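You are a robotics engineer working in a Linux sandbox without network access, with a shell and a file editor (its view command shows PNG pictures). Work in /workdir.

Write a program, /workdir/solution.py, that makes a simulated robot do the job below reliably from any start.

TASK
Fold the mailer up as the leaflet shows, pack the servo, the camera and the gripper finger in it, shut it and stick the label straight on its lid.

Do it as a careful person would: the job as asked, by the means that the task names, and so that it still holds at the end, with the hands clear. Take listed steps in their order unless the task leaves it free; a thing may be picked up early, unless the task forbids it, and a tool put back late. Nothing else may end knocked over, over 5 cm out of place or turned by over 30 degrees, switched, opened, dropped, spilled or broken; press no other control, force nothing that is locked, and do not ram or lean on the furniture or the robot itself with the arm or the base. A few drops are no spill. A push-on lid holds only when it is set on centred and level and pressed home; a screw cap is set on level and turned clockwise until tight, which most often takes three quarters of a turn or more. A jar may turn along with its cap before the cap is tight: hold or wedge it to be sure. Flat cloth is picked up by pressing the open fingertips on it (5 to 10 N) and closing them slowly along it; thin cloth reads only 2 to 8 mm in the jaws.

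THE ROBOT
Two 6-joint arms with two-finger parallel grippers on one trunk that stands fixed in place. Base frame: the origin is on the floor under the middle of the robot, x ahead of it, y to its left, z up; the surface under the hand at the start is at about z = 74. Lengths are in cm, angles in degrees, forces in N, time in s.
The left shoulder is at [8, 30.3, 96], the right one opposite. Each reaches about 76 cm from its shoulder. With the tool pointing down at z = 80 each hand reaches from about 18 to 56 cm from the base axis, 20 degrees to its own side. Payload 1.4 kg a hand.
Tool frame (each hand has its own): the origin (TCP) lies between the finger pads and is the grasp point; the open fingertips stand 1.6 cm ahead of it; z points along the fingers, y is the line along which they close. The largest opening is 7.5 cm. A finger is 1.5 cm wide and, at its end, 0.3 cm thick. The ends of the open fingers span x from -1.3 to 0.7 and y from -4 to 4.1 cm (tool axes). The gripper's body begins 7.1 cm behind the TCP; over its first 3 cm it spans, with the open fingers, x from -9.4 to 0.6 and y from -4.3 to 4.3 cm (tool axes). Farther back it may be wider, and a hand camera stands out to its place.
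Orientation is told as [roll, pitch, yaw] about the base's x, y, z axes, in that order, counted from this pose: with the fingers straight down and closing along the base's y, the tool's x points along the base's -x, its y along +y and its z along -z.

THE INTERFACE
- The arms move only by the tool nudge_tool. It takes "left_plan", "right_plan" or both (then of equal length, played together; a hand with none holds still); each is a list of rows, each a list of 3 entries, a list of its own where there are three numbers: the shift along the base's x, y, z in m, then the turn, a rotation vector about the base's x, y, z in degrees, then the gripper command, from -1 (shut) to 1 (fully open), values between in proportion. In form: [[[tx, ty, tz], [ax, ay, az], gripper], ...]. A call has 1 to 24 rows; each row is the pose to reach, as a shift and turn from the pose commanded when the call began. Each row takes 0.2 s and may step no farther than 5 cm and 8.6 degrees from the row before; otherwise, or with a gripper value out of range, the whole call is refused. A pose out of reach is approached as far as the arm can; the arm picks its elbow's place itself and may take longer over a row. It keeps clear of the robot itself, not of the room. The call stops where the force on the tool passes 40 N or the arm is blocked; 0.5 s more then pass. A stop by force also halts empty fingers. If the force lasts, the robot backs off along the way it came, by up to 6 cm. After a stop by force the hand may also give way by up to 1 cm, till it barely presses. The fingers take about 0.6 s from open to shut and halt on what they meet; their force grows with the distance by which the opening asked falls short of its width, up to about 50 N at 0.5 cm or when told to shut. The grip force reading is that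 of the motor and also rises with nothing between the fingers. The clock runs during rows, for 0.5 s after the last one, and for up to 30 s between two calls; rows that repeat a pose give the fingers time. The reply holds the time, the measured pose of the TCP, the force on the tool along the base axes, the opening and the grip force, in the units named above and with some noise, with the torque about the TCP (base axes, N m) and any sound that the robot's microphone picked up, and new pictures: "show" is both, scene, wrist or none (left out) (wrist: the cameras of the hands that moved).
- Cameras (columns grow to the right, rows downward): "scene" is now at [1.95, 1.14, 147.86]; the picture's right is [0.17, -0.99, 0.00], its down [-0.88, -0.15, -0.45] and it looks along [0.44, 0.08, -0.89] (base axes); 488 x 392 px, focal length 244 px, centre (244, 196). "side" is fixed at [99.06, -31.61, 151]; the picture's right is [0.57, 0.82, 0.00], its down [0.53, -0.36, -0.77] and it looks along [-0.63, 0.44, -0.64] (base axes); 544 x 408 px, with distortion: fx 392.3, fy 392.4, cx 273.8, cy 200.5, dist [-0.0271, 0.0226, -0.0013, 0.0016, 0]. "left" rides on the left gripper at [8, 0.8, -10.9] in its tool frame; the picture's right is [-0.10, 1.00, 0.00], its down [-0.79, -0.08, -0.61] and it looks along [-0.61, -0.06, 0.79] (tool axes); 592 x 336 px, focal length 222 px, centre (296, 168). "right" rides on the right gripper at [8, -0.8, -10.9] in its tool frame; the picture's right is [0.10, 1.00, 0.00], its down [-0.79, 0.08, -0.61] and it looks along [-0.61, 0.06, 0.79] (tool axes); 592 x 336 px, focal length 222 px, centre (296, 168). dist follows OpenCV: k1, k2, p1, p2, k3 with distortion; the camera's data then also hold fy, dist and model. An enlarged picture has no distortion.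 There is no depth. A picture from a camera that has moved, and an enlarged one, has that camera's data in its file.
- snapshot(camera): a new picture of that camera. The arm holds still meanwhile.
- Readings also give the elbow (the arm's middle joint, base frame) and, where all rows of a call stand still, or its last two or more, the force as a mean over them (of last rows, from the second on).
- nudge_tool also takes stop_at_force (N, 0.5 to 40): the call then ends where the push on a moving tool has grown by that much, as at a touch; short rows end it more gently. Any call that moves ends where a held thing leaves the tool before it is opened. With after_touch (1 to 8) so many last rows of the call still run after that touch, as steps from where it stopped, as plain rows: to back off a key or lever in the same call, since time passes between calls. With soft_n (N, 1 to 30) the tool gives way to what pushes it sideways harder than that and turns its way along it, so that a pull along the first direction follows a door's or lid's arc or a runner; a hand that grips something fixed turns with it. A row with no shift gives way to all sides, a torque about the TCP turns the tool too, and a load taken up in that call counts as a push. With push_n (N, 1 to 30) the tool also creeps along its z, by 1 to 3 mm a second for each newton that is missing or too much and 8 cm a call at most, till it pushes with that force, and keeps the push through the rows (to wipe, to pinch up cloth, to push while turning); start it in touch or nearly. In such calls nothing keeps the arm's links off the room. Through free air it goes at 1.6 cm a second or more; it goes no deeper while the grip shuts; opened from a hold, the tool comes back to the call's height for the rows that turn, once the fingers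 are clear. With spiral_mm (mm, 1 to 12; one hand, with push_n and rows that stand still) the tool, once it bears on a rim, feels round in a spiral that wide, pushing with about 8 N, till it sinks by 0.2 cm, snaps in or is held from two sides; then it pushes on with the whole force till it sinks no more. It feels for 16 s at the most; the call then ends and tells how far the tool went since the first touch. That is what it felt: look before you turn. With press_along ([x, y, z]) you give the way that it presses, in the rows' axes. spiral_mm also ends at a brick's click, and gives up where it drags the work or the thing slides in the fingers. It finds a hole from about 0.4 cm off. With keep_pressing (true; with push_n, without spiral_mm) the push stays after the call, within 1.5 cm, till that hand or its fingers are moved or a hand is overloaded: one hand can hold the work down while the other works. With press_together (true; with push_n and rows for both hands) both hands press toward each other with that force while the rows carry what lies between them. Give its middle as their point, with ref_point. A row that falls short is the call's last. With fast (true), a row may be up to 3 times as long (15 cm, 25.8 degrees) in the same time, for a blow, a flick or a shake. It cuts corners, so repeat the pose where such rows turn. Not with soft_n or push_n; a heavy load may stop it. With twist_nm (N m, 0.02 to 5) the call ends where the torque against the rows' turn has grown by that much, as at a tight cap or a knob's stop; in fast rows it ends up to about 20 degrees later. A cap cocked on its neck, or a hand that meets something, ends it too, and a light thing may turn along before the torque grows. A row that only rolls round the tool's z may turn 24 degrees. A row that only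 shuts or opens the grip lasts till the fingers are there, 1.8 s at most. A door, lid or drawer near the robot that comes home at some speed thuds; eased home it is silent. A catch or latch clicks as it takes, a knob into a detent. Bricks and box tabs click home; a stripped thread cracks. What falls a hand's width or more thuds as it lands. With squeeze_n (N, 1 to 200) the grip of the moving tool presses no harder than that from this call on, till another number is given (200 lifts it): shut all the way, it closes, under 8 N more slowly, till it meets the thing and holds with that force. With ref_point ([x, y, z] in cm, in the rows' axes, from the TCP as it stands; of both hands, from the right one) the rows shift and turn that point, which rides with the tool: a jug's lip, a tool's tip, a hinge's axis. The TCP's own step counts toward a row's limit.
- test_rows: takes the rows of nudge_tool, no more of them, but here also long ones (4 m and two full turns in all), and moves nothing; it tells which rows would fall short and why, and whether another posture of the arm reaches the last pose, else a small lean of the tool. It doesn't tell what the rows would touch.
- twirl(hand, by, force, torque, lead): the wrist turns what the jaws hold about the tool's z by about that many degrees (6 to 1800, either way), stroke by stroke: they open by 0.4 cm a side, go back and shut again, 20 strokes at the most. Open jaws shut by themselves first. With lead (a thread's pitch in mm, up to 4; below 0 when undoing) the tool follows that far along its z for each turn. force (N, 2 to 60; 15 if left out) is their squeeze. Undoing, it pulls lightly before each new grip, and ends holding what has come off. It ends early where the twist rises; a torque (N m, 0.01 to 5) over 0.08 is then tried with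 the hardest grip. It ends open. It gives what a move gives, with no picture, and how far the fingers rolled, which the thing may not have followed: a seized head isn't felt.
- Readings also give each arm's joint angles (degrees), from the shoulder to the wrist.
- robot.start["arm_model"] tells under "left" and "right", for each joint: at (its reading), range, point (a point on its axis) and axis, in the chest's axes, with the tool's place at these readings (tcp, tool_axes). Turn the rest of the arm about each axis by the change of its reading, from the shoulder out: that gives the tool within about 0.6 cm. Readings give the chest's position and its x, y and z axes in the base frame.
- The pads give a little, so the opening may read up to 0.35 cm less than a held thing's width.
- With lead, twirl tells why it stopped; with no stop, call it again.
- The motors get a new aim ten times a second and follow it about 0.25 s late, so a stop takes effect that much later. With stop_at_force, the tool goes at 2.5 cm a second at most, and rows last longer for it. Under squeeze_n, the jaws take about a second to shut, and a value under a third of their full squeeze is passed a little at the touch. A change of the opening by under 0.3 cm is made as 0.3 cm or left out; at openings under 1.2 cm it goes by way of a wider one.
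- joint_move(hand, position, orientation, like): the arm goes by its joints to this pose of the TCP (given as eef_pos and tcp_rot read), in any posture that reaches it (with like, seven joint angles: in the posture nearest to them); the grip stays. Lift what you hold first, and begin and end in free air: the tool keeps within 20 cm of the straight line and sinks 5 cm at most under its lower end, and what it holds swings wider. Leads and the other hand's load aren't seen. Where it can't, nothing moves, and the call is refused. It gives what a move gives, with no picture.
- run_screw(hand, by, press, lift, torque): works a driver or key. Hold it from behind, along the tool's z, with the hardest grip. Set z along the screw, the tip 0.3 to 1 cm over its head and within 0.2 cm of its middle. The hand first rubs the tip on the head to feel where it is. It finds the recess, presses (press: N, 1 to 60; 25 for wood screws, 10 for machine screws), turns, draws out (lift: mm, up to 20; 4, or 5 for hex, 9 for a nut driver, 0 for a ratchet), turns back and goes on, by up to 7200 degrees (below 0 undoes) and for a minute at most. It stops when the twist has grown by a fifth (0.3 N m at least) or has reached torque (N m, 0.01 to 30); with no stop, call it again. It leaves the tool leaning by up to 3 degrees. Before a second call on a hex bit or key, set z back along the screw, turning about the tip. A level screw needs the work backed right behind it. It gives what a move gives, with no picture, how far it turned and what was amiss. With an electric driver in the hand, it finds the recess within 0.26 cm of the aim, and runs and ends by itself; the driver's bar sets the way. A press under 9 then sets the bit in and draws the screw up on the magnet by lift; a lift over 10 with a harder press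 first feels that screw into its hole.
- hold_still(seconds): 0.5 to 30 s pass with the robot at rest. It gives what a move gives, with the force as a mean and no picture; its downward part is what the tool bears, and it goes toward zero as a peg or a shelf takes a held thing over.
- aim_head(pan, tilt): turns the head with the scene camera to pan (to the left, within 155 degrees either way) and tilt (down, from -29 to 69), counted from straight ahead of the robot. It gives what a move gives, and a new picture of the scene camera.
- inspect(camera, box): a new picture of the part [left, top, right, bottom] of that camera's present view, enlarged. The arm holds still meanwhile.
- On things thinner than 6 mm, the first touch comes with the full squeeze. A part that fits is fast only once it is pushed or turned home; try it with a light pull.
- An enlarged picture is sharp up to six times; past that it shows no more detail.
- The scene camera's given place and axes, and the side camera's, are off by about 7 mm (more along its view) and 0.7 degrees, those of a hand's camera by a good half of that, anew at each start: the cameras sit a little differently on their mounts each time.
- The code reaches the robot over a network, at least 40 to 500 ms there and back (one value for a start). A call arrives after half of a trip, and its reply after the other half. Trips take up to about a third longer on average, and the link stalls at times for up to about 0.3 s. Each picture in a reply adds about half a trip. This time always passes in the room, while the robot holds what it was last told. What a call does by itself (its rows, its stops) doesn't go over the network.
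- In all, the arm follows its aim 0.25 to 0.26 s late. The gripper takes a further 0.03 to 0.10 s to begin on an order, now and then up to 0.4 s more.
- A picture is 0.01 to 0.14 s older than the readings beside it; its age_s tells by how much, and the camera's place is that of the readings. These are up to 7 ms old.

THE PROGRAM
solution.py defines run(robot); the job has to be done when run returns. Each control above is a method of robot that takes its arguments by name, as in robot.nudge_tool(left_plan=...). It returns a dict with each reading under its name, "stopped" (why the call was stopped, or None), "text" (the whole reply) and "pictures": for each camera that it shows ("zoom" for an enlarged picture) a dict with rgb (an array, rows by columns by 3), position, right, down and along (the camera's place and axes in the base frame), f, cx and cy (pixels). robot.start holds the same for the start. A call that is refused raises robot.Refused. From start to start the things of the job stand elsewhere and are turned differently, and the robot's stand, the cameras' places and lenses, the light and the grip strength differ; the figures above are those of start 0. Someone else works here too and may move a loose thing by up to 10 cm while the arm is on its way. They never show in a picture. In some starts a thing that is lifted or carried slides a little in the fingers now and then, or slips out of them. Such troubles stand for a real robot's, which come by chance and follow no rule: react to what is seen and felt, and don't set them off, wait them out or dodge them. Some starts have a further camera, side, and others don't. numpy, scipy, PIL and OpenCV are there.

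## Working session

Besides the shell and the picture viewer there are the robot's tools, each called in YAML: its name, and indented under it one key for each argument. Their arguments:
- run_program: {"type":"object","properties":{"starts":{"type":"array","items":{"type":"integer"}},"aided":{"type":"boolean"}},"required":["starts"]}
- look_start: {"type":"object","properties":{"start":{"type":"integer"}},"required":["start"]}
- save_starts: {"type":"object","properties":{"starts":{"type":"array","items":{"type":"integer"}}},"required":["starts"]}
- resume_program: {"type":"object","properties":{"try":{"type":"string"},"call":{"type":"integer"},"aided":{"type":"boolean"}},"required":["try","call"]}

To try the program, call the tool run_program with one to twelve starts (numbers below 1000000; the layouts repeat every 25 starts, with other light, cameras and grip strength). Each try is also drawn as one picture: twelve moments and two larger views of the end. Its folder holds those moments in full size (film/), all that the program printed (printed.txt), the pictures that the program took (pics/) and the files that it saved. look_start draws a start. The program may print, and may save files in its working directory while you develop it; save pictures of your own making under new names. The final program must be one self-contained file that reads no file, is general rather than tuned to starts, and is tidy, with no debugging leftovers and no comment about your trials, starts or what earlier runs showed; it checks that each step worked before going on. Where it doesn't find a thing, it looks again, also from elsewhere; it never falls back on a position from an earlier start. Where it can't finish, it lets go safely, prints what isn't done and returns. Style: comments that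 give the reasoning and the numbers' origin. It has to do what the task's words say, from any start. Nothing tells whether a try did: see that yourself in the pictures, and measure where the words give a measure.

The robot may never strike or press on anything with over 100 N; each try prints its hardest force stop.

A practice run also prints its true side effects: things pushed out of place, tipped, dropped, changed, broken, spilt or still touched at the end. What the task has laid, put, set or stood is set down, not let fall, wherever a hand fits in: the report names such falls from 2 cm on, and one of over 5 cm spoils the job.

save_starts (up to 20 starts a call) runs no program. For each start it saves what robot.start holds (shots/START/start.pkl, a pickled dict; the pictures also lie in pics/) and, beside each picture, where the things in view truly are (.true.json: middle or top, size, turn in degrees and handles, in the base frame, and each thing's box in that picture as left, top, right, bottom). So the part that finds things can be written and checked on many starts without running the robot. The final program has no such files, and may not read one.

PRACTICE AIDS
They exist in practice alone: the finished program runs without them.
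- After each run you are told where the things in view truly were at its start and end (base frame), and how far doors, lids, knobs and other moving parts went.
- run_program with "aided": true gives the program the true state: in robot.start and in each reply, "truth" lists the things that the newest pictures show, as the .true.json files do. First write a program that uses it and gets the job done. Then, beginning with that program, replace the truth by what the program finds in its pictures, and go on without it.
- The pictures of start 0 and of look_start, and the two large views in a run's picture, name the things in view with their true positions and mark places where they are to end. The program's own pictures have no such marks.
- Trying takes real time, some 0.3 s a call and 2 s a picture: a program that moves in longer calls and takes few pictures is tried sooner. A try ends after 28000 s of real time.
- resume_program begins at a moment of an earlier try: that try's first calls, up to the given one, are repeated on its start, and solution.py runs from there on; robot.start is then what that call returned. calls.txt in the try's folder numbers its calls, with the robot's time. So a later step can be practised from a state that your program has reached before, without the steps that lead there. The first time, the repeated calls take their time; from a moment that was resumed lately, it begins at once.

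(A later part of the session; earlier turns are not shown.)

run_program:
  starts: [351,352,353,354,355,356,357,358,359,360,361,362]

```text
start 351: the program ran to its end; ended at 901 s after 569 calls; force stops 0; side effects: none; picture: runs/120_start351/film.png
truly, at the start (base frame, cm): mailer middle [47.2, -1.9, 74.1], turned -158.0 degrees; servo middle [35.4, 14.1, 74.9], turned 149.0 degrees; mailer inside top [47.3, -2.3, 74.3], turned -158.0 degrees; camera middle [39.6, 45.6, 74.9], turned 102.0 degrees; gripper finger middle [42.2, 35.6, 74.9], turned -24.0 degrees; label middle [35.0, -35.0, 81.5], turned -111.0 degrees; mailer right wall top middle [31.4, -8.2, 74.1], turned to 0.0 degrees (shut 90.0, open 0.0); mailer right inner wall middle [28.0, -9.6, 74.1], turned to 0.0 degrees (shut 90.0, open 0.0); mailer right outer wall middle [34.9, -6.8, 74.1], turned to 0.0 degrees (shut 90.0, open 0.0); mailer right back ear middle [39.3, -15.2, 74.1], turned to 0.0 degrees (shut 90.0, open 0.0); mailer right front ear middle [32.3, 2.3, 74.1], turned to -0.0 degrees (shut 90.0, open 0.0); mailer right lid wing middle [43.8, -23.7, 74.1], turned to 0.0 degrees (shut 90.0, open 0.0); mailer back wall middle [50.7, -10.8, 74.1], turned to -0.0 degrees (shut 90.0, open 0.0); mailer front wall middle [43.7, 6.9, 74.1], turned to 0.0 degrees (shut 90.0, open 0.0); mailer left front ear middle [55.1, 11.4, 74.1], turned to -0.0 degrees (shut 90.0, open 0.0); mailer lid middle [54.2, -19.5, 74.1], turned to -0.0 degrees (shut 90.0, open 0.0)
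truly, at the end (base frame, cm): mailer middle [42.4, 1.4, 74.1], turned -79.0 degrees; servo middle [39.9, 5.1, 75.2], turned -169.0 degrees; mailer inside top [42.8, 1.5, 74.3], turned -79.0 degrees; camera middle [42.6, -3.5, 75.2], turned 11.0 degrees; gripper finger middle [42.9, 0.7, 75.2], turned 11.0 degrees; label middle [43.7, -1.0, 80.9], turned -78.0 degrees; label feeder middle [39.0, -36.5, 77.7], turned -111.0 degrees; mailer left wall top middle [40.5, 10.7, 81.0], turned to 89.6 degrees (shut 90.0, open 0.0); mailer left front ear middle [37.2, 10.0, 77.5], turned to 89.6 degrees (shut 90.0, open 0.0); mailer left outer wall middle [40.5, 11.0, 77.6], turned to 89.6 degrees (shut 90.0, open 0.0); mailer left lid wing middle [40.8, 10.0, 78.2], turned to 88.5 degrees (shut 90.0, open 0.0); mailer left inner wall middle [40.6, 10.4, 77.6], turned to 90.3 degrees (shut 90.0, open 0.0); mailer left back ear middle [43.8, 11.4, 77.4], turned to 89.6 degrees (shut 90.0, open 0.0); mailer right wall top middle [44.3, -7.9, 81.0], turned to 89.8 degrees (shut 90.0, open 0.0); mailer right front ear middle [40.9, -8.6, 77.5], turned to 89.5 degrees (shut 90.0, open 0.0); mailer right outer wall middle [44.4, -8.3, 77.6], turned to 89.6 degrees (shut 90.0, open 0.0)
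truly, parts that move: mailer right wall top turns from 90 (shut) to 0 (open) degrees: 0 at the start, -2.1 to 92.2 on the way, 89.8 at the end; mailer right inner wall turns from 90 (shut) to 0 (open) degrees: 0 at the start, -0.1 to 135.3 on the way, 89.8 at the end; mailer right outer wall turns from 90 (shut) to 0 (open) degrees: 0 at the start, -0.1 to 90.4 on the way, 89.6 at the end; mailer right back ear turns from 90 (shut) to 0 (open) degrees: 0 at the start, 0 to 172 on the way, 89.6 at the end; mailer right front ear turns from 90 (shut) to 0 (open) degrees: -0 at the start, -48.5 to 172 on the way, 89.5 at the end; mailer right lid wing turns from 90 (shut) to 0 (open) degrees: 0 at the start, -3 to 97.1 on the way, 88.9 at the end; mailer back wall turns from 90 (shut) to 0 (open) degrees: -0 at the start, -0 to 91.3 on the way, 91.1 at the end; mailer front wall turns from 90 (shut) to 0 (open) degrees: 0 at the start, 0 to 153.4 on the way, 89.3 at the end
The mailer is folded, packed, shut and labelled.

start 352: the program ran to its end; ended at 995 s after 557 calls; force stops 0; side effects: none; picture: runs/120_start352/film.png
truly, at the start (base frame, cm): mailer middle [47.7, -8.1, 74.1], turned 33.0 degrees; servo middle [38.4, 31.2, 74.9], turned 81.0 degrees; mailer inside top [47.4, -7.7, 74.3], turned 33.0 degrees; camera middle [51.1, 39.9, 74.9], turned 95.0 degrees; gripper finger middle [62.5, 33.0, 74.9], turned 26.0 degrees; label middle [65.7, -31.1, 81.5], turned -82.0 degrees; mailer left inner wall middle [30.4, -19.4, 74.1], turned to -0.0 degrees (shut 90.0, open 0.0); mailer left front ear middle [42.5, -22.7, 74.1], turned to -0.0 degrees (shut 90.0, open 0.0); mailer left wall top middle [33.4, -17.4, 74.1],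 turned to -0.0 degrees (shut 90.0, open 0.0); mailer left outer wall middle [36.6, -15.3, 74.1], turned to -0.0 degrees (shut 90.0, open 0.0); mailer tuck flap middle [32.4, 15.3, 74.1], turned to -0.0 degrees (shut 90.0, open 0.0); mailer left back ear middle [32.3, -6.9, 74.1], turned to 0.0 degrees (shut 90.0, open 0.0); mailer front wall middle [52.9, -16.1, 74.1], turned to 0.0 degrees (shut 90.0, open 0.0)
truly, at the end (base frame, cm): mailer middle [42.3, 0.5, 74.1], turned -80.0 degrees; servo middle [41.1, 5.3, 75.2], turned 8.0 degrees; mailer inside top [42.7, 0.6, 74.3], turned -80.0 degrees; camera middle [42.4, -4.4, 75.2], turned 7.0 degrees; gripper finger middle [43.0, 0.0, 75.2], turned 10.0 degrees; label middle [42.9, -2.1, 80.9], turned -79.0 degrees; mailer left wall top middle [40.6, 9.9, 81.0], turned to 88.9 degrees (shut 90.0, open 0.0); mailer left front ear middle [37.3, 9.3, 77.5], turned to 89.6 degrees (shut 90.0, open 0.0); mailer left outer wall middle [40.6, 10.2, 77.6], turned to 89.6 degrees (shut 90.0, open 0.0); mailer right wall top middle [44.0, -8.9, 81.0], turned to 88.5 degrees (shut 90.0, open 0.0); mailer right front ear middle [40.6, -9.5, 77.5], turned to 89.5 degrees (shut 90.0, open 0.0); mailer left lid wing middle [40.8, 9.2, 78.2], turned to 88.3 degrees (shut 90.0, open 0.0); mailer left inner wall middle [40.7, 9.5, 77.6], turned to 91.3 degrees (shut 90.0, open 0.0); mailer left back ear middle [43.9, 10.4, 77.4], turned to 89.6 degrees (shut 90.0, open 0.0); mailer right outer wall middle [44.0, -9.2, 77.6], turned to 89.6 degrees (shut 90.0, open 0.0); mailer right lid wing middle [43.9, -8.1, 78.2], turned to 88.1 degrees (shut 90.0, open 0.0)
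truly, parts that move: mailer left inner wall turns from 90 (shut) to 0 (open) degrees: -0 at the start, -0.6 to 140.4 on the way, 91.3 at the end; mailer left front ear turns from 90 (shut) to 0 (open) degrees: -0 at the start, -31.8 to 172 on the way, 89.6 at the end; mailer left wall top turns from 90 (shut) to 0 (open) degrees: -0 at the start, -2.3 to 91.3 on the way, 88.9 at the end; mailer left outer wall turns from 90 (shut) to 0 (open) degrees: -0 at the start, -0.1 to 90.4 on the way, 89.6 at the end; mailer tuck flap turns from 90 (shut) to 0 (open) degrees: -0 at the start, -0 to 125.4 on the way, 88.5 at the end; mailer left back ear turns from 90 (shut) to 0 (open) degrees: 0 at the start, 0 to 172 on the way, 89.6 at the end; mailer front wall turns from 90 (shut) to 0 (open) degrees: 0 at the start, 0 to 148.6 on the way, 89.2 at the end; mailer right lid wing turns from 90 (shut) to 0 (open) degrees: 0 at the start, 0 to 94.8 on the way, 88.1 at the end
The mailer is folded, packed, shut and labelled.

start 353: the program ran to its end; ended at 795 s after 557 calls; force stops 0; side effects: none; picture: runs/120_start353/film.png
truly, at the start (base frame, cm): mailer middle [35.7, 3.3, 74.1], turned -99.0 degrees; servo middle [50.4, 47.1, 74.9], turned 143.0 degrees; mailer inside top [36.1, 3.2, 74.3], turned -99.0 degrees; camera middle [39.7, 33.0, 74.9], turned 81.0 degrees; gripper finger middle [39.8, 43.7, 74.9], turned 123.0 degrees; label middle [54.6, -33.5, 81.5], turned -64.0 degrees; mailer right front ear middle [24.5, -7.3, 74.1], turned to -0.0 degrees (shut 90.0, open 0.0); mailer front wall middle [26.3, 4.8, 74.1], turned to 0.0 degrees (shut 90.0, open 0.0); mailer right outer wall middle [33.6, -9.8, 74.1], turned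 to 0.0 degrees (shut 90.0, open 0.0); mailer right wall top middle [33.0, -13.5, 74.1], turned to 0.0 degrees (shut 90.0, open 0.0); mailer right inner wall middle [32.4, -17.1, 74.1], turned to 0.0 degrees (shut 90.0, open 0.0); mailer right back ear middle [43.1, -10.3, 74.1], turned to 0.0 degrees (shut 90.0, open 0.0); mailer back wall middle [45.1, 1.8, 74.1], turned to -0.0 degrees (shut 90.0, open 0.0); mailer left front ear middle [28.3, 16.9, 74.1], turned to -0.0 degrees (shut 90.0, open 0.0); mailer left inner wall middle [38.9, 23.7, 74.1], turned to 0.0 degrees (shut 90.0, open 0.0); mailer left outer wall middle [37.8, 16.4, 74.1], turned to 0.0 degrees (shut 90.0, open 0.0)
truly, at the end (base frame, cm): mailer middle [41.8, 1.3, 74.1], turned -78.0 degrees; servo middle [39.2, 5.3, 75.2], turned -169.0 degrees; mailer inside top [42.2, 1.4, 74.3], turned -78.0 degrees; camera middle [41.6, -3.6, 75.2], turned 11.0 degrees; gripper finger middle [42.3, 1.0, 75.2], turned 12.0 degrees; label middle [42.7, -1.1, 81.0], turned -77.0 degrees; mailer left wall top middle [39.7, 10.6, 81.0], turned to 89.1 degrees (shut 90.0, open 0.0); mailer left front ear middle [36.4, 9.9, 77.5], turned to 89.5 degrees (shut 90.0, open 0.0); mailer left outer wall middle [39.7, 11.0, 77.6], turned to 89.6 degrees (shut 90.0, open 0.0); mailer left lid wing middle [40.0, 9.9, 78.2], turned to 88.8 degrees (shut 90.0, open 0.0); mailer left inner wall middle [39.8, 10.3, 77.6], turned to 90.5 degrees (shut 90.0, open 0.0); mailer left back ear middle [43.0, 11.4, 77.4], turned to 89.6 degrees (shut 90.0, open 0.0); mailer right wall top middle [43.8, -7.9, 81.0], turned to 89.3 degrees (shut 90.0, open 0.0); mailer right front ear middle [40.5, -8.7, 77.5], turned to 89.5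 degrees (shut 90.0, open 0.0); label feeder middle [58.5, -31.6, 77.7], turned -64.0 degrees; mailer right outer wall middle [43.9, -8.3, 77.6], turned to 89.6 degrees (shut 90.0, open 0.0)
truly, parts that move: mailer right front ear turns from 90 (shut) to 0 (open) degrees: -0 at the start, -50.9 to 172 on the way, 89.5 at the end; mailer front wall turns from 90 (shut) to 0 (open) degrees: 0 at the start, 0 to 154.1 on the way, 89.3 at the end; mailer right outer wall turns from 90 (shut) to 0 (open) degrees: 0 at the start, -0.1 to 90.4 on the way, 89.6 at the end; mailer right wall top turns from 90 (shut) to 0 (open) degrees: 0 at the start, -1.9 to 91.5 on the way, 89.3 at the end; mailer right inner wall turns from 90 (shut) to 0 (open) degrees: 0 at the start, -0.1 to 133.1 on the way, 90.2 at the end; mailer right back ear turns from 90 (shut) to 0 (open) degrees: 0 at the start, 0 to 172 on the way, 89.6 at the end; mailer back wall turns from 90 (shut) to 0 (open) degrees: -0 at the start, -0 to 91.4 on the way, 91 at the end; mailer left front ear turns from 90 (shut) to 0 (open) degrees: -0 at the start, -50.9 to 172 on the way, 89.5 at the end
Trouble in packing the servo: a move ended early: stopped in row 12 (left hand): the held thing left the tool; the commanded pose is now the measured one.
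The mailer is folded, packed, shut and labelled.

start 354: the program ran to its end; ended at 743 s after 543 calls; force stops 0; side effects: none; picture: runs/120_start354/film.png
truly, at the start (base frame, cm): mailer middle [40.9, -19.2, 74.1], turned -27.0 degrees; servo middle [41.3, 38.5, 74.9], turned -83.0 degrees; mailer inside top [41.1, -18.8, 74.3], turned -27.0 degrees; camera middle [48.1, 17.0, 74.9], turned 27.0 degrees; gripper finger middle [38.4, 17.7, 74.9], turned -131.0 degrees; label middle [53.2, -42.4, 81.5], turned -105.0 degrees; mailer left outer wall middle [29.1, -13.2, 74.1], turned to 0.0 degrees (shut 90.0, open 0.0); mailer left wall top middle [25.8, -11.5, 74.1], turned to 0.0 degrees (shut 90.0, open 0.0); mailer left front ear middle [25.8, -22.0, 74.1], turned to -0.0 degrees (shut 90.0, open 0.0); mailer left inner wall middle [22.5, -9.8, 74.1], turned to 0.0 degrees (shut 90.0, open 0.0); mailer left back ear middle [34.3, -5.2, 74.1], turned to 0.0 degrees (shut 90.0, open 0.0); mailer front wall middle [36.6, -27.7, 74.1], turned to 0.0 degrees (shut 90.0, open 0.0); mailer left lid wing middle [39.5, 2.9, 74.1], turned to 0.0 degrees (shut 90.0, open 0.0); mailer back wall middle [45.3, -10.6, 74.1], turned to -0.0 degrees (shut 90.0, open 0.0); mailer lid middle [49.5, -2.3, 74.1], turned to -0.0 degrees (shut 90.0, open 0.0); mailer right front ear middle [47.6, -33.1, 74.1], turned to -0.0 degrees (shut 90.0, open 0.0)
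truly, at the end (base frame, cm): mailer middle [41.8, 0.8, 74.1], turned -80.0 degrees; mailer inside top [42.2, 0.9, 74.3], turned -80.0 degrees; camera middle [41.9, -4.2, 75.2], turned 8.0 degrees; gripper finger middle [41.9, 0.3, 75.2], turned -171.0 degrees; label middle [42.9, -1.4, 80.9], turned -80.0 degrees; mailer left wall top middle [40.2, 10.2, 81.0], turned to 88.8 degrees (shut 90.0, open 0.0); mailer left front ear middle [36.9, 9.6, 77.5], turned to 89.5 degrees (shut 90.0, open 0.0); mailer left outer wall middle [40.2, 10.5, 77.6], turned to 89.6 degrees (shut 90.0, open 0.0); mailer left lid wing middle [40.4, 9.5, 78.2], turned to 89.0 degrees (shut 90.0, open 0.0); mailer left inner wall middle [40.3, 9.8, 77.6], turned to 90.8 degrees (shut 90.0, open 0.0); mailer right wall top middle [43.4, -8.6, 81.0], turned to 89.5 degrees (shut 90.0, open 0.0); mailer right front ear middle [40.0, -9.1, 77.5], turned to 89.5 degrees (shut 90.0, open 0.0); mailer left back ear middle [43.5, 10.7, 77.4], turned to 89.6 degrees (shut 90.0, open 0.0); label feeder middle [57.4, -43.5, 77.7], turned -105.0 degrees; mailer right outer wall middle [43.5, -8.9, 77.6], turned to 89.6 degrees (shut 90.0, open 0.0); mailer right lid wing middle [43.3, -7.8, 78.2], turned to 89.0 degrees (shut 90.0, open 0.0)
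truly, parts that move: mailer left outer wall turns from 90 (shut) to 0 (open) degrees: 0 at the start, -0.1 to 90.4 on the way, 89.6 at the end; mailer left wall top turns from 90 (shut) to 0 (open) degrees: 0 at the start, -2 to 91 on the way, 88.8 at the end; mailer left front ear turns from 90 (shut) to 0 (open) degrees: -0 at the start, -57.3 to 172 on the way, 89.5 at the end; mailer left inner wall turns from 90 (shut) to 0 (open) degrees: 0 at the start, 0 to 140.6 on the way, 90.8 at the end; mailer left back ear turns from 90 (shut) to 0 (open) degrees: 0 at the start, -0.1 to 172 on the way, 89.6 at the end; mailer front wall turns from 90 (shut) to 0 (open) degrees: 0 at the start, 0 to 156 on the way, 89.3 at the end; mailer left lid wing turns from 90 (shut) to 0 (open) degrees: 0 at the start, 0 to 93.8 on the way, 89 at the end; mailer back wall turns from 90 (shut) to 0 (open) degrees: -0 at the start, -0.1 to 91.1 on the way, 91.1 at the end
The mailer is folded, packed, shut and labelled.

start 355: the program ran to its end; ended at 727 s after 536 calls; force stops 0; side effects: none; picture: runs/120_start355/film.png
truly, at the start (base frame, cm): mailer middle [34.2, 8.1, 74.1], turned -110.0 degrees; servo middle [54.1, 45.6, 74.9], turned 45.0 degrees; mailer inside top [34.6, 8.0, 74.3], turned -110.0 degrees; camera middle [57.5, 30.6, 74.9], turned -30.0 degrees; gripper finger middle [40.7, 37.7, 74.9], turned 2.0 degrees; label middle [39.1, -31.7, 81.5], turned -76.0 degrees; mailer right outer wall middle [29.7, -4.3, 74.1], turned to 0.0 degrees (shut 90.0, open 0.0); mailer right wall top middle [28.4, -7.8, 74.1], turned to 0.0 degrees (shut 90.0, open 0.0); mailer right front ear middle [21.2, -0.2, 74.1], turned to -0.0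 degrees (shut 90.0, open 0.0); mailer right inner wall middle [27.1, -11.3, 74.1], turned to 0.0 degrees (shut 90.0, open 0.0); mailer right back ear middle [38.9, -6.6, 74.1], turned to 0.0 degrees (shut 90.0, open 0.0); mailer front wall middle [25.3, 11.4, 74.1], turned to 0.0 degrees (shut 90.0, open 0.0); mailer left front ear middle [29.6, 22.9, 74.1], turned to -0.0 degrees (shut 90.0, open 0.0); mailer left wall top middle [40.0, 24.1, 74.1], turned to 0.0 degrees (shut 90.0, open 0.0); mailer left inner wall middle [41.3, 27.5, 74.1], turned to 0.0 degrees (shut 90.0, open 0.0); mailer left outer wall middle [38.8, 20.6, 74.1], turned to 0.0 degrees (shut 90.0, open 0.0)
truly, at the end (base frame, cm): mailer middle [41.5, 1.6, 74.1], turned -80.0 degrees; servo middle [39.9, 6.4, 75.2], turned 11.0 degrees; mailer inside top [41.9, 1.6, 74.3], turned -80.0 degrees; camera middle [41.9, -3.3, 75.2], turned 10.0 degrees; gripper finger middle [42.2, 1.2, 75.2], turned 11.0 degrees; label middle [41.5, -1.2, 80.9], turned -80.0 degrees; label feeder middle [43.3, -30.7, 77.7], turned -76.0 degrees; mailer left wall top middle [39.9, 11.0, 81.0], turned to 88.4 degrees (shut 90.0, open 0.0); mailer left front ear middle [36.5, 10.4, 77.5], turned to 89.6 degrees (shut 90.0, open 0.0); mailer left outer wall middle [39.8, 11.3, 77.6], turned to 89.6 degrees (shut 90.0, open 0.0); mailer left lid wing middle [40.1, 10.2, 78.2], turned to 88.7 degrees (shut 90.0, open 0.0); mailer left inner wall middle [39.9, 10.6, 77.6], turned to 91.5 degrees (shut 90.0, open 0.0); mailer left back ear middle [43.2, 11.5, 77.4], turned to 89.6 degrees (shut 90.0, open 0.0); mailer right wall top middle [43.2, -7.8, 81.0], turned to 88.1 degrees (shut 90.0, open 0.0); mailer right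 front ear middle [39.8, -8.4, 77.5], turned to 89.6 degrees (shut 90.0, open 0.0); mailer right outer wall middle [43.2, -8.1, 77.6], turned to 89.6 degrees (shut 90.0, open 0.0)
truly, parts that move: mailer right outer wall turns from 90 (shut) to 0 (open) degrees: 0 at the start, -0.1 to 90.4 on the way, 89.6 at the end; mailer right wall top turns from 90 (shut) to 0 (open) degrees: 0 at the start, -1.9 to 90.8 on the way, 88.1 at the end; mailer right front ear turns from 90 (shut) to 0 (open) degrees: -0 at the start, -40.9 to 172 on the way, 89.6 at the end; mailer right inner wall turns from 90 (shut) to 0 (open) degrees: 0 at the start, -0.1 to 134 on the way, 91.8 at the end; mailer right back ear turns from 90 (shut) to 0 (open) degrees: 0 at the start, 0 to 172 on the way, 89.6 at the end; mailer front wall turns from 90 (shut) to 0 (open) degrees: 0 at the start, 0 to 151.1 on the way, 89.3 at the end; mailer left front ear turns from 90 (shut) to 0 (open) degrees: -0 at the start, -40.9 to 172 on the way, 89.6 at the end; mailer left wall top turns from 90 (shut) to 0 (open) degrees: 0 at the start, -1.9 to 90.6 on the way, 88.4 at the end
The mailer is folded, packed, shut and labelled.

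start 356: the program ran to its end; ended at 793 s after 564 calls; force stops 0; side effects: none; picture: runs/120_start356/film.png
truly, at the start (base frame, cm): mailer middle [40.1, -6.8, 74.1], turned -117.0 degrees; servo middle [30.7, 17.1, 74.9], turned -54.0 degrees; mailer inside top [40.4, -7.0, 74.3], turned -117.0 degrees; camera middle [48.5, 21.3, 74.9], turned 25.0 degrees; gripper finger middle [40.1, 31.6, 74.9], turned -34.0 degrees; label middle [46.0, -45.5, 81.5], turned -68.0 degrees; mailer right front ear middle [26.1, -13.5, 74.1], turned to -0.0 degrees (shut 90.0, open 0.0); mailer right outer wall middle [34.1, -18.6, 74.1], turned to 0.0 degrees (shut 90.0, open 0.0); mailer front wall middle [31.6, -2.5, 74.1], turned to 0.0 degrees (shut 90.0, open 0.0); mailer right wall top middle [32.4, -22.0, 74.1], turned to 0.0 degrees (shut 90.0, open 0.0); mailer right inner wall middle [30.7, -25.2, 74.1], turned to 0.0 degrees (shut 90.0, open 0.0); mailer right back ear middle [42.9, -22.0, 74.1], turned to 0.0 degrees (shut 90.0, open 0.0); mailer back wall middle [48.6, -11.2, 74.1], turned to -0.0 degrees (shut 90.0, open 0.0); mailer left front ear middle [37.2, 8.4, 74.1], turned to -0.0 degrees (shut 90.0, open 0.0); mailer left outer wall middle [46.1, 5.0, 74.1], turned to 0.0 degrees (shut 90.0, open 0.0); mailer left wall top middle [47.8, 8.3, 74.1], turned to 0.0 degrees (shut 90.0, open 0.0)
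truly, at the end (base frame, cm): mailer middle [41.7, 0.7, 74.1], turned -82.0 degrees; servo middle [40.3, 5.7, 75.2], turned 8.0 degrees; mailer inside top [42.1, 0.8, 74.3], turned -82.0 degrees; camera middle [41.9, -4.1, 75.2], turned 8.0 degrees; gripper finger middle [42.6, 0.4, 75.2], turned 8.0 degrees; label middle [43.0, -1.5, 80.9], turned -81.0 degrees; label feeder middle [50.0, -43.9, 77.7], turned -68.0 degrees; mailer left wall top middle [40.4, 10.1, 81.0], turned to 88.9 degrees (shut 90.0, open 0.0); mailer left front ear middle [37.0, 9.6, 77.5], turned to 89.5 degrees (shut 90.0, open 0.0); mailer left outer wall middle [40.3, 10.4, 77.6], turned to 89.6 degrees (shut 90.0, open 0.0); mailer left lid wing middle [40.6, 9.4, 78.2], turned to 89.0 degrees (shut 90.0, open 0.0); mailer left inner wall middle [40.4, 9.7, 77.6], turned to 90.5 degrees (shut 90.0, open 0.0); light switch rocker middle [60.0, 48.4, 119.3], turned to 7.0 degrees (shut -7.0, open 7.0); mailer right wall top middle [43.1, -8.7, 81.0], turned to 89.0 degrees (shut 90.0, open 0.0); mailer right front ear middle [39.7, -9.2, 77.5], turned to 89.6 degrees (shut 90.0, open 0.0); mailer left back ear middle [43.7, 10.6, 77.4], turned to 89.6 degrees (shut 90.0, open 0.0)
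truly, parts that move: mailer right front ear turns from 90 (shut) to 0 (open) degrees: -0 at the start, -61 to 172 on the way, 89.6 at the end; mailer right outer wall turns from 90 (shut) to 0 (open) degrees: 0 at the start, -0.1 to 90.4 on the way, 89.6 at the end; mailer front wall turns from 90 (shut) to 0 (open) degrees: 0 at the start, 0 to 157.1 on the way, 89.3 at the end; mailer right wall top turns from 90 (shut) to 0 (open) degrees: 0 at the start, -1.8 to 90.9 on the way, 89 at the end; mailer right inner wall turns from 90 (shut) to 0 (open) degrees: 0 at the start, 0 to 134.9 on the way, 90.6 at the end; mailer right back ear turns from 90 (shut) to 0 (open) degrees: 0 at the start, 0 to 172 on the way, 89.6 at the end; mailer back wall turns from 90 (shut) to 0 (open) degrees: -0 at the start, -0 to 91.4 on the way, 91.1 at the end; mailer left front ear turns from 90 (shut) to 0 (open) degrees: -0 at the start, -61 to 172 on the way, 89.5 at the end
The mailer is folded, packed, shut and labelled.

start 357: the program ran to its end; ended at 880 s after 532 calls; force stops 0; side effects: none; picture: runs/120_start357/film.png
truly, at the start (base frame, cm): mailer middle [33.5, -2.3, 74.1], turned -78.0 degrees; servo middle [44.0, 19.6, 74.9], turned 101.0 degrees; mailer inside top [33.9, -2.2, 74.3], turned -78.0 degrees; camera middle [48.8, 35.5, 74.9], turned 65.0 degrees; gripper finger middle [52.9, 23.7, 74.9], turned 118.0 degrees; label middle [43.8, -38.1, 81.5], turned -123.0 degrees; mailer right outer wall middle [36.2, -15.3, 74.1], turned to 0.0 degrees (shut 90.0, open 0.0); mailer right front ear middle [26.7, -16.2, 74.1], turned to -0.0 degrees (shut 90.0, open 0.0); mailer right wall top middle [36.9, -18.9, 74.1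], turned to 0.0 degrees (shut 90.0, open 0.0); mailer front wall middle [24.2, -4.2, 74.1], turned to 0.0 degrees (shut 90.0, open 0.0); mailer right inner wall middle [37.7, -22.5, 74.1], turned to 0.0 degrees (shut 90.0, open 0.0); mailer right back ear middle [45.2, -12.4, 74.1], turned to 0.0 degrees (shut 90.0, open 0.0); mailer left wall top middle [30.1, 14.3, 74.1], turned to 0.0 degrees (shut 90.0, open 0.0); mailer left outer wall middle [30.8, 10.7, 74.1], turned to 0.0 degrees (shut 90.0, open 0.0); mailer left inner wall middle [29.3, 17.9, 74.1], turned to 0.0 degrees (shut 90.0, open 0.0); mailer back wall middle [42.9, -0.4, 74.1], turned to -0.0 degrees (shut 90.0, open 0.0)
truly, at the end (base frame, cm): mailer middle [41.7, 1.1, 74.1], turned -80.0 degrees; servo middle [39.5, 5.2, 75.2], turned -173.0 degrees; mailer inside top [42.1, 1.2, 74.3], turned -80.0 degrees; camera middle [41.9, -3.9, 75.2], turned 9.0 degrees; gripper finger middle [41.9, 0.6, 75.2], turned -170.0 degrees; label middle [42.7, -1.5, 80.9], turned -79.0 degrees; label feeder middle [47.4, -40.4, 77.7], turned -123.0 degrees; mailer left wall top middle [40.0, 10.5, 81.0], turned to 88.4 degrees (shut 90.0, open 0.0); mailer left front ear middle [36.7, 9.9, 77.5], turned to 89.5 degrees (shut 90.0, open 0.0); mailer left outer wall middle [40.0, 10.8, 77.6], turned to 89.6 degrees (shut 90.0, open 0.0); mailer left lid wing middle [40.2, 9.8, 78.2], turned to 88.9 degrees (shut 90.0, open 0.0); mailer left inner wall middle [40.1, 10.1, 77.6], turned to 91.2 degrees (shut 90.0, open 0.0); mailer right wall top middle [43.3, -8.2, 81.0], turned to 89.2 degrees (shut 90.0, open 0.0); mailer right front ear middle [39.9, -8.8, 77.5], turned to 89.5 degrees (shut 90.0, open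 0.0); mailer left back ear middle [43.3, 11.1, 77.4], turned to 89.6 degrees (shut 90.0, open 0.0); mailer right outer wall middle [43.4, -8.6, 77.6], turned to 89.6 degrees (shut 90.0, open 0.0)
truly, parts that move: mailer right outer wall turns from 90 (shut) to 0 (open) degrees: 0 at the start, -0.1 to 90.4 on the way, 89.6 at the end; mailer right front ear turns from 90 (shut) to 0 (open) degrees: -0 at the start, -52.5 to 172 on the way, 89.5 at the end; mailer right wall top turns from 90 (shut) to 0 (open) degrees: 0 at the start, -2.4 to 91.8 on the way, 89.2 at the end; mailer front wall turns from 90 (shut) to 0 (open) degrees: 0 at the start, 0 to 154.5 on the way, 89.3 at the end; mailer right inner wall turns from 90 (shut) to 0 (open) degrees: 0 at the start, 0 to 138.2 on the way, 91.2 at the end; mailer right back ear turns from 90 (shut) to 0 (open) degrees: 0 at the start, 0 to 172 on the way, 89.6 at the end; mailer left wall top turns from 90 (shut) to 0 (open) degrees: 0 at the start, -2.2 to 90.8 on the way, 88.4 at the end; mailer left outer wall turns from 90 (shut) to 0 (open) degrees: 0 at the start, -0.1 to 90.4 on the way, 89.6 at the end
The mailer is folded, packed, shut and labelled.

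start 358: the program ran to its end; ended at 789 s after 553 calls; force stops 0; side effects: none; picture: runs/120_start358/film.png
truly, at the start (base frame, cm): mailer middle [34.5, -18.1, 74.1], turned -77.0 degrees; servo middle [39.2, 15.8, 74.9], turned 118.0 degrees; mailer inside top [34.9, -18.0, 74.3], turned -77.0 degrees; camera middle [44.5, 23.9, 74.9], turned -2.0 degrees; gripper finger middle [52.7, 11.8, 74.9], turned 35.0 degrees; label middle [54.9, -36.8, 81.5], turned -113.0 degrees; mailer front wall middle [25.2, -20.2, 74.1], turned to 0.0 degrees (shut 90.0, open 0.0); mailer left inner wall middle [30.0, 2.1, 74.1], turned to 0.0 degrees (shut 90.0, open 0.0); mailer right outer wall middle [37.4, -31.0, 74.1], turned to 0.0 degrees (shut 90.0, open 0.0); mailer right front ear middle [28.0, -32.1, 74.1], turned to -0.0 degrees (shut 90.0, open 0.0); mailer left wall top middle [30.8, -1.5, 74.1], turned to 0.0 degrees (shut 90.0, open 0.0); mailer back wall middle [43.9, -16.0, 74.1], turned to -0.0 degrees (shut 90.0, open 0.0); mailer right wall top middle [38.3, -34.6, 74.1], turned to 0.0 degrees (shut 90.0, open 0.0); mailer left outer wall middle [31.6, -5.1, 74.1], turned to 0.0 degrees (shut 90.0, open 0.0); mailer right back ear middle [46.4, -28.0, 74.1], turned to 0.0 degrees (shut 90.0, open 0.0); mailer right inner wall middle [39.1, -38.2, 74.1], turned to 0.0 degrees (shut 90.0, open 0.0)
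truly, at the end (base frame, cm): mailer middle [41.4, 1.3, 74.1], turned -77.0 degrees; servo middle [39.1, 5.5, 75.2], turned -168.0 degrees; mailer inside top [41.8, 1.4, 74.3], turned -77.0 degrees; camera middle [42.4, -3.5, 75.2], turned 12.0 degrees; gripper finger middle [42.3, 1.2, 75.2], turned 12.0 degrees; label middle [42.3, -1.0, 80.9], turned -77.0 degrees; mailer left wall top middle [39.3, 10.6, 81.0], turned to 89.1 degrees (shut 90.0, open 0.0); mailer left front ear middle [35.9, 9.8, 77.5], turned to 89.5 degrees (shut 90.0, open 0.0); mailer left outer wall middle [39.2, 10.9, 77.6], turned to 89.6 degrees (shut 90.0, open 0.0); mailer left lid wing middle [39.5, 9.9, 78.2], turned to 88.7 degrees (shut 90.0, open 0.0); mailer left inner wall middle [39.4, 10.2, 77.6], turned to 90.7 degrees (shut 90.0, open 0.0); light switch rocker middle [60.0, 48.4, 119.3], turned to 7.0 degrees (shut -7.0, open 7.0); mailer left back ear middle [42.5, 11.3, 77.4], turned to 89.6 degrees (shut 90.0, open 0.0); mailer right front ear middle [40.1, -8.7, 77.5], turned to 89.6 degrees (shut 90.0, open 0.0); mailer right wall top middle [43.5, -8.0, 81.0], turned to 87.2 degrees (shut 90.0, open 0.0); label feeder middle [58.9, -38.5, 77.7], turned -113.0 degrees
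truly, parts that move: mailer front wall turns from 90 (shut) to 0 (open) degrees: 0 at the start, 0 to 160.1 on the way, 89.3 at the end; mailer left inner wall turns from 90 (shut) to 0 (open) degrees: 0 at the start, -0.1 to 138.9 on the way, 90.7 at the end; mailer right outer wall turns from 90 (shut) to 0 (open) degrees: 0 at the start, -0.1 to 90.4 on the way, 89.6 at the end; mailer right front ear turns from 90 (shut) to 0 (open) degrees: -0 at the start, -71.2 to 172 on the way, 89.6 at the end; mailer left wall top turns from 90 (shut) to 0 (open) degrees: 0 at the start, -1.8 to 91.3 on the way, 89.1 at the end; mailer back wall turns from 90 (shut) to 0 (open) degrees: -0 at the start, -0 to 91.1 on the way, 91.1 at the end; mailer right wall top turns from 90 (shut) to 0 (open) degrees: 0 at the start, -2.1 to 89.9 on the way, 87.2 at the end; mailer left outer wall turns from 90 (shut) to 0 (open) degrees: 0 at the start, -0.1 to 90.4 on the way, 89.6 at the end
The mailer is folded, packed, shut and labelled.

start 359: the program ran to its end; ended at 728 s after 569 calls; force stops 0; side effects: none; picture: runs/120_start359/film.png
truly, at the start (base frame, cm): mailer middle [41.5, -2.2, 74.1], turned -100.0 degrees; servo middle [28.5, 40.4, 74.9], turned 28.0 degrees; mailer inside top [41.9, -2.3, 74.3], turned -100.0 degrees; camera middle [27.8, 25.1, 74.9], turned 112.0 degrees; gripper finger middle [45.3, 44.8, 74.9], turned 16.0 degrees; label middle [33.0, -38.2, 81.5], turned -105.0 degrees; mailer right front ear middle [30.0, -12.6, 74.1], turned to -0.0 degrees (shut 90.0, open 0.0); mailer front wall middle [32.1, -0.5, 74.1], turned to 0.0 degrees (shut 90.0, open 0.0); mailer right outer wall middle [39.1, -15.2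, 74.1], turned to 0.0 degrees (shut 90.0, open 0.0); mailer left front ear middle [34.4, 11.6, 74.1], turned to -0.0 degrees (shut 90.0, open 0.0); mailer right wall top middle [38.5, -18.9, 74.1], turned to 0.0 degrees (shut 90.0, open 0.0); mailer left inner wall middle [45.2, 18.1, 74.1], turned to 0.0 degrees (shut 90.0, open 0.0); mailer right inner wall middle [37.8, -22.5, 74.1], turned to 0.0 degrees (shut 90.0, open 0.0); mailer left wall top middle [44.5, 14.5, 74.1], turned to 0.0 degrees (shut 90.0, open 0.0); mailer left outer wall middle [43.9, 10.8, 74.1], turned to 0.0 degrees (shut 90.0, open 0.0); mailer right back ear middle [48.6, -15.9, 74.1], turned to 0.0 degrees (shut 90.0, open 0.0)
truly, at the end (base frame, cm): mailer middle [41.7, 0.7, 74.1], turned -79.0 degrees; servo middle [40.2, 5.5, 75.2], turned 10.0 degrees; mailer inside top [42.1, 0.8, 74.3], turned -79.0 degrees; camera middle [42.5, -4.2, 75.2], turned -170.0 degrees; gripper finger middle [42.4, 0.3, 75.2], turned 9.0 degrees; label middle [41.9, -1.8, 80.9], turned -78.0 degrees; label feeder middle [37.1, -39.3, 77.7], turned -105.0 degrees; mailer left wall top middle [40.0, 10.0, 81.0], turned to 89.1 degrees (shut 90.0, open 0.0); mailer left front ear middle [36.6, 9.4, 77.5], turned to 89.6 degrees (shut 90.0, open 0.0); mailer left outer wall middle [39.9, 10.4, 77.6], turned to 89.6 degrees (shut 90.0, open 0.0); light switch rocker middle [55.0, 58.4, 119.3], turned to 7.0 degrees (shut -7.0, open 7.0); mailer left lid wing middle [40.2, 9.3, 78.2], turned to 88.6 degrees (shut 90.0, open 0.0); mailer left inner wall middle [40.0, 9.7, 77.6], turned to 90.8 degrees (shut 90.0, open 0.0); mailer right wall top middle [43.5, -8.7, 81.0], turned to 87.8 degrees (shut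 90.0, open 0.0); mailer right front ear middle [40.1, -9.3, 77.5], turned to 89.6 degrees (shut 90.0, open 0.0); mailer left back ear middle [43.2, 10.7, 77.4], turned to 89.6 degrees (shut 90.0, open 0.0)
truly, parts that move: mailer right front ear turns from 90 (shut) to 0 (open) degrees: -0 at the start, -58.7 to 172 on the way, 89.6 at the end; mailer front wall turns from 90 (shut) to 0 (open) degrees: 0 at the start, 0 to 156.5 on the way, 89.3 at the end; mailer right outer wall turns from 90 (shut) to 0 (open) degrees: 0 at the start, -0.1 to 90.4 on the way, 89.6 at the end; mailer left front ear turns from 90 (shut) to 0 (open) degrees: -0 at the start, -58.7 to 172 on the way, 89.6 at the end; mailer right wall top turns from 90 (shut) to 0 (open) degrees: 0 at the start, -1.9 to 91 on the way, 87.8 at the end; mailer left inner wall turns from 90 (shut) to 0 (open) degrees: 0 at the start, -0.1 to 140 on the way, 90.8 at the end; mailer right inner wall turns from 90 (shut) to 0 (open) degrees: 0 at the start, 0 to 133.6 on the way, 92.6 at the end; mailer left wall top turns from 90 (shut) to 0 (open) degrees: 0 at the start, -2.1 to 91 on the way, 89.1 at the end
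Trouble in packing the gripper finger: a move ended early: stopped in row 3 (left hand): the held thing left the tool; the commanded pose is now the measured one.
The mailer is folded, packed, shut and labelled.

start 360: the program ran to its end; ended at 838 s after 512 calls; force stops 0; side effects: none; picture: runs/120_start360/film.png
truly, at the start (base frame, cm): mailer middle [32.6, 8.5, 74.1], turned -93.0 degrees; servo middle [49.4, 40.3, 74.9], turned -25.0 degrees; mailer inside top [33.0, 8.5, 74.3], turned -93.0 degrees; camera middle [38.3, 40.7, 74.9], turned -82.0 degrees; gripper finger middle [40.2, 51.2, 74.9], turned 104.0 degrees; label middle [28.5, -27.2, 81.5], turned -120.0 degrees; mailer front wall middle [23.1, 9.0, 74.1], turned to 0.0 degrees (shut 90.0, open 0.0); mailer right front ear middle [22.7, -3.3, 74.1], turned to -0.0 degrees (shut 90.0, open 0.0); mailer right outer wall middle [32.0, -4.7, 74.1], turned to 0.0 degrees (shut 90.0, open 0.0); mailer right wall top middle [31.9, -8.4, 74.1], turned to 0.0 degrees (shut 90.0, open 0.0); mailer right inner wall middle [31.7, -12.1, 74.1], turned to 0.0 degrees (shut 90.0, open 0.0); mailer right back ear middle [41.5, -4.1, 74.1], turned to 0.0 degrees (shut 90.0, open 0.0); mailer back wall middle [42.2, 8.1, 74.1], turned to -0.0 degrees (shut 90.0, open 0.0); mailer left front ear middle [23.8, 21.2, 74.1], turned to -0.0 degrees (shut 90.0, open 0.0); mailer left outer wall middle [33.2, 21.8, 74.1], turned to 0.0 degrees (shut 90.0, open 0.0); mailer left back ear middle [42.6, 20.4, 74.1], turned to 0.0 degrees (shut 90.0, open 0.0)
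truly, at the end (base frame, cm): mailer middle [41.6, 1.5, 74.1], turned -80.0 degrees; servo middle [40.0, 6.4, 75.2], turned 11.0 degrees; mailer inside top [42.0, 1.6, 74.3], turned -80.0 degrees; camera middle [42.0, -3.2, 75.2], turned -170.0 degrees; gripper finger middle [41.9, 1.3, 75.2], turned 10.0 degrees; label middle [42.4, -1.1, 80.9], turned -79.0 degrees; label feeder middle [32.2, -29.4, 77.7], turned -120.0 degrees; mailer left wall top middle [39.9, 10.9, 81.0], turned to 89.3 degrees (shut 90.0, open 0.0); mailer left front ear middle [36.5, 10.3, 77.5], turned to 89.5 degrees (shut 90.0, open 0.0); mailer left outer wall middle [39.9, 11.2, 77.6], turned to 89.6 degrees (shut 90.0, open 0.0); mailer left lid wing middle [40.1, 10.1, 78.2], turned to 88.8 degrees (shut 90.0, open 0.0); mailer left inner wall middle [40.0, 10.5, 77.6], turned to 90.4 degrees (shut 90.0, open 0.0); mailer left back ear middle [43.2, 11.5, 77.4], turned to 89.6 degrees (shut 90.0, open 0.0); mailer right wall top middle [43.3, -7.9, 81.0], turned to 88.8 degrees (shut 90.0, open 0.0); mailer right front ear middle [40.0, -8.5, 77.5], turned to 89.5 degrees (shut 90.0, open 0.0); mailer right outer wall middle [43.4, -8.2, 77.6], turned to 89.6 degrees (shut 90.0, open 0.0)
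truly, parts that move: mailer front wall turns from 90 (shut) to 0 (open) degrees: 0 at the start, 0 to 152.4 on the way, 89.3 at the end; mailer right front ear turns from 90 (shut) to 0 (open) degrees: -0 at the start, -45.3 to 172 on the way, 89.5 at the end; mailer right outer wall turns from 90 (shut) to 0 (open) degrees: 0 at the start, -0.1 to 90.4 on the way, 89.6 at the end; mailer right wall top turns from 90 (shut) to 0 (open) degrees: 0 at the start, -2.1 to 91 on the way, 88.8 at the end; mailer right inner wall turns from 90 (shut) to 0 (open) degrees: 0 at the start, 0 to 136.1 on the way, 91.1 at the end; mailer right back ear turns from 90 (shut) to 0 (open) degrees: 0 at the start, 0 to 172 on the way, 89.6 at the end; mailer back wall turns from 90 (shut) to 0 (open) degrees: -0 at the start, -0.1 to 91.4 on the way, 91.1 at the end; mailer left front ear turns from 90 (shut) to 0 (open) degrees: -0 at the start, -45.3 to 172 on the way, 89.5 at the end
The mailer is folded, packed, shut and labelled.

start 361: the program ran to its end; ended at 1066 s after 568 calls; force stops 0; side effects: none; picture: runs/120_start361/film.png
truly, at the start (base frame, cm): mailer middle [33.0, -9.2, 74.1], turned -96.0 degrees; servo middle [38.5, 22.0, 74.9], turned 145.0 degrees; mailer inside top [33.4, -9.2, 74.3], turned -96.0 degrees; camera middle [47.9, 11.9, 74.9], turned 33.0 degrees; gripper finger middle [20.4, 11.2, 74.9], turned -14.0 degrees; label middle [37.0, -49.2, 81.5], turned -83.0 degrees; mailer left inner wall middle [35.1, 11.4, 74.1], turned to 0.0 degrees (shut 90.0, open 0.0); mailer left wall top middle [34.8, 7.7, 74.1], turned to 0.0 degrees (shut 90.0, open 0.0); mailer right outer wall middle [31.7, -22.4, 74.1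], turned to 0.0 degrees (shut 90.0, open 0.0); mailer left outer wall middle [34.4, 4.0, 74.1], turned to 0.0 degrees (shut 90.0, open 0.0); mailer right back ear middle [41.2, -22.3, 74.1], turned to 0.0 degrees (shut 90.0, open 0.0); mailer right wall top middle [31.3, -26.1, 74.1], turned to 0.0 degrees (shut 90.0, open 0.0); mailer left front ear middle [24.9, 4.0, 74.1], turned to -0.0 degrees (shut 90.0, open 0.0); mailer back wall middle [42.5, -10.2, 74.1], turned to -0.0 degrees (shut 90.0, open 0.0); mailer right inner wall middle [30.9, -29.7, 74.1], turned to 0.0 degrees (shut 90.0, open 0.0); mailer right front ear middle [22.4, -20.4, 74.1], turned to -0.0 degrees (shut 90.0, open 0.0)
truly, at the end (base frame, cm): mailer middle [41.7, 0.6, 74.1], turned -83.0 degrees; servo middle [40.0, 4.8, 75.2], turned -172.0 degrees; mailer inside top [42.1, 0.7, 74.3], turned -83.0 degrees; camera middle [41.9, -4.1, 75.2], turned 6.0 degrees; gripper finger middle [42.8, 0.1, 75.2], turned 6.0 degrees; label middle [43.1, -1.5, 80.9], turned -82.0 degrees; label feeder middle [41.2, -48.7, 77.7], turned -83.0 degrees; light switch rocker middle [55.0, 48.4, 119.3], turned to 7.0 degrees (shut -7.0, open 7.0); mailer left wall top middle [40.5, 10.1, 81.0], turned to 89.2 degrees (shut 90.0, open 0.0); mailer left front ear middle [37.1, 9.6, 77.5], turned to 89.5 degrees (shut 90.0, open 0.0); mailer right wall top middle [42.8, -8.8, 81.0], turned to 88.2 degrees (shut 90.0, open 0.0); mailer right front ear middle [39.4, -9.2, 77.5], turned to 89.5 degrees (shut 90.0, open 0.0); mailer left outer wall middle [40.4, 10.4, 77.6], turned to 89.6 degrees (shut 90.0, open 0.0); mailer left lid wing middle [40.7, 9.3, 78.2], turned to 89.0 degrees (shut 90.0, open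 0.0); mailer left inner wall middle [40.5, 9.7, 77.6], turned to 90.3 degrees (shut 90.0, open 0.0); mailer right outer wall middle [42.9, -9.2, 77.6], turned to 89.6 degrees (shut 90.0, open 0.0)
truly, parts that move: mailer left inner wall turns from 90 (shut) to 0 (open) degrees: 0 at the start, 0 to 133.8 on the way, 90.3 at the end; mailer left wall top turns from 90 (shut) to 0 (open) degrees: 0 at the start, -2.3 to 91.3 on the way, 89.2 at the end; mailer right outer wall turns from 90 (shut) to 0 (open) degrees: 0 at the start, -0.1 to 90.4 on the way, 89.6 at the end; mailer left outer wall turns from 90 (shut) to 0 (open) degrees: 0 at the start, -0.1 to 90.4 on the way, 89.6 at the end; mailer right back ear turns from 90 (shut) to 0 (open) degrees: 0 at the start, 0 to 172 on the way, 89.6 at the end; mailer right wall top turns from 90 (shut) to 0 (open) degrees: 0 at the start, -2 to 90.6 on the way, 88.2 at the end; mailer left front ear turns from 90 (shut) to 0 (open) degrees: -0 at the start, -72.3 to 172 on the way, 89.5 at the end; mailer back wall turns from 90 (shut) to 0 (open) degrees: -0 at the start, -0.1 to 91.2 on the way, 91.1 at the end
The mailer is folded, packed, shut and labelled.

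start 362: the program ran to its end; ended at 1005 s after 562 calls; force stops 0; side effects: none; picture: runs/120_start362/film.png
truly, at the start (base frame, cm): mailer middle [39.2, -10.4, 74.1], turned 25.0 degrees; servo middle [50.3, 18.3, 74.9], turned 139.0 degrees; mailer inside top [39.0, -10.0, 74.3], turned 25.0 degrees; camera middle [34.7, 35.3, 74.9], turned 63.0 degrees; gripper finger middle [49.8, 35.0, 74.9], turned -145.0 degrees; label middle [54.2, -39.6, 81.5], turned -71.0 degrees; mailer back wall middle [35.1, -1.7, 74.1], turned to -0.0 degrees (shut 90.0, open 0.0); mailer left outer wall middle [27.2, -16.1, 74.1], turned to -0.0 degrees (shut 90.0, open 0.0); mailer left back ear middle [24.1, -7.1, 74.1], turned to 0.0 degrees (shut 90.0, open 0.0); mailer left wall top middle [23.9, -17.7, 74.1], turned to -0.0 degrees (shut 90.0, open 0.0); mailer front wall middle [43.3, -19.0, 74.1], turned to 0.0 degrees (shut 90.0, open 0.0); mailer left front ear middle [32.2, -24.1, 74.1], turned to -0.0 degrees (shut 90.0, open 0.0); mailer left inner wall middle [20.5, -19.3, 74.1], turned to -0.0 degrees (shut 90.0, open 0.0); mailer left lid wing middle [20.9, 1.9, 74.1], turned to 0.0 degrees (shut 90.0, open 0.0); mailer lid middle [31.0, 6.7, 74.1], turned to -0.0 degrees (shut 90.0, open 0.0); mailer right back ear middle [46.2, 3.4, 74.1], turned to 0.0 degrees (shut 90.0, open 0.0)
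truly, at the end (base frame, cm): mailer middle [42.3, 0.6, 74.1], turned -80.0 degrees; servo middle [40.0, 4.5, 75.2], turned -171.0 degrees; mailer inside top [42.7, 0.6, 74.3], turned -80.0 degrees; camera middle [42.7, -4.6, 75.2], turned 9.0 degrees; gripper finger middle [41.8, -0.2, 75.2], turned -172.0 degrees; label middle [43.1, -1.6, 80.9], turned -79.0 degrees; mailer left wall top middle [40.6, 9.9, 81.0], turned to 88.4 degrees (shut 90.0, open 0.0); mailer left front ear middle [37.3, 9.3, 77.5], turned to 89.6 degrees (shut 90.0, open 0.0); mailer left outer wall middle [40.6, 10.3, 77.6], turned to 89.6 degrees (shut 90.0, open 0.0); mailer right wall top middle [44.0, -8.8, 81.0], turned to 86.5 degrees (shut 90.0, open 0.0); mailer right front ear middle [40.6, -9.4, 77.5], turned to 89.6 degrees (shut 90.0, open 0.0); mailer left lid wing middle [40.8, 9.2, 78.2], turned to 88.9 degrees (shut 90.0, open 0.0); mailer left inner wall middle [40.7, 9.6, 77.6], turned to 91.2 degrees (shut 90.0, open 0.0); label feeder middle [58.3, -38.2, 77.7], turned -71.0 degrees; mailer left back ear middle [43.9, 10.5, 77.4], turned to 89.6 degrees (shut 90.0, open 0.0); mailer right outer wall middle [44.0, -9.1, 77.6], turned to 89.6 degrees (shut 90.0, open 0.0)
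truly, parts that move: mailer back wall turns from 90 (shut) to 0 (open) degrees: -0 at the start, -0.1 to 91.1 on the way, 91.1 at the end; mailer left outer wall turns from 90 (shut) to 0 (open) degrees: -0 at the start, -0.1 to 90.4 on the way, 89.6 at the end; mailer left back ear turns from 90 (shut) to 0 (open) degrees: 0 at the start, 0 to 172 on the way, 89.6 at the end; mailer left wall top turns from 90 (shut) to 0 (open) degrees: -0 at the start, -2.5 to 91.3 on the way, 88.4 at the end; mailer front wall turns from 90 (shut) to 0 (open) degrees: 0 at the start, 0 to 155.8 on the way, 89.3 at the end; mailer left front ear turns from 90 (shut) to 0 (open) degrees: -0 at the start, -56.5 to 172 on the way, 89.6 at the end; mailer left inner wall turns from 90 (shut) to 0 (open) degrees: -0 at the start, -0 to 140.6 on the way, 91.2 at the end; mailer left lid wing turns from 90 (shut) to 0 (open) degrees: 0 at the start, 0 to 96.5 on the way, 88.9 at the end
Trouble in packing the servo: a move ended early: stopped in row 3 (left hand): the held thing left the tool; the commanded pose is now the measured one.
The mailer is folded, packed, shut and labelled.
```

```bash
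cd /workdir/runs; ls 120_start354 120_start354/film; ls 120_start354/pics | wc -l; ls 120_start354/pics | tail -30 | tr '\n' ' '; cat 120_start354/printed.txt; for d in 120_*; do echo $d $(grep -c test_rows $d/calls.txt) $(grep -c "would meet" $d/calls.txt); done; tail -3 120_start354/calls.txt | cut -c1-300
```

```text
120_start354:
calls.txt
film
film.png
pics
printed.txt
solution.py

120_start354/film:
00_0s.png
01_33s.png
02_68s.png
03_91s.png
04_126s.png
05_176s.png
06_249s.png
07_349s.png
08_479s.png
09_561s.png
10_656s.png
11_743s.png
214
476_zoom.json 476_zoom.png 516_zoom.json 516_zoom.png 517_right.json 517_right.png 537_zoom.json 537_zoom.png 538_right.json 538_right.png 545_zoom.json 545_zoom.png 546_right.json 546_right.png 547_scene.json 547_scene.png 548_zoom.json 548_zoom.png 550_right.json 550_right.png 559_zoom.json 559_zoom.png 562_zoom.json 562_zoom.png 565_zoom.json 565_zoom.png 568_zoom.json 568_zoom.png 589_zoom.json 589_zoom.png The mailer is folded, packed, shut and labelled.
120_start351 112 0
120_start352 95 0
120_start353 113 0
120_start354 106 0
120_start355 108 0
120_start356 110 0
120_start357 107 0
120_start358 105 0
120_start359 127 0
120_start360 100 0
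120_start361 111 0
120_start362 115 0
541 739.4 s nudge_tool
542 742.7 s nudge_tool
543 742.7 s inspect
```

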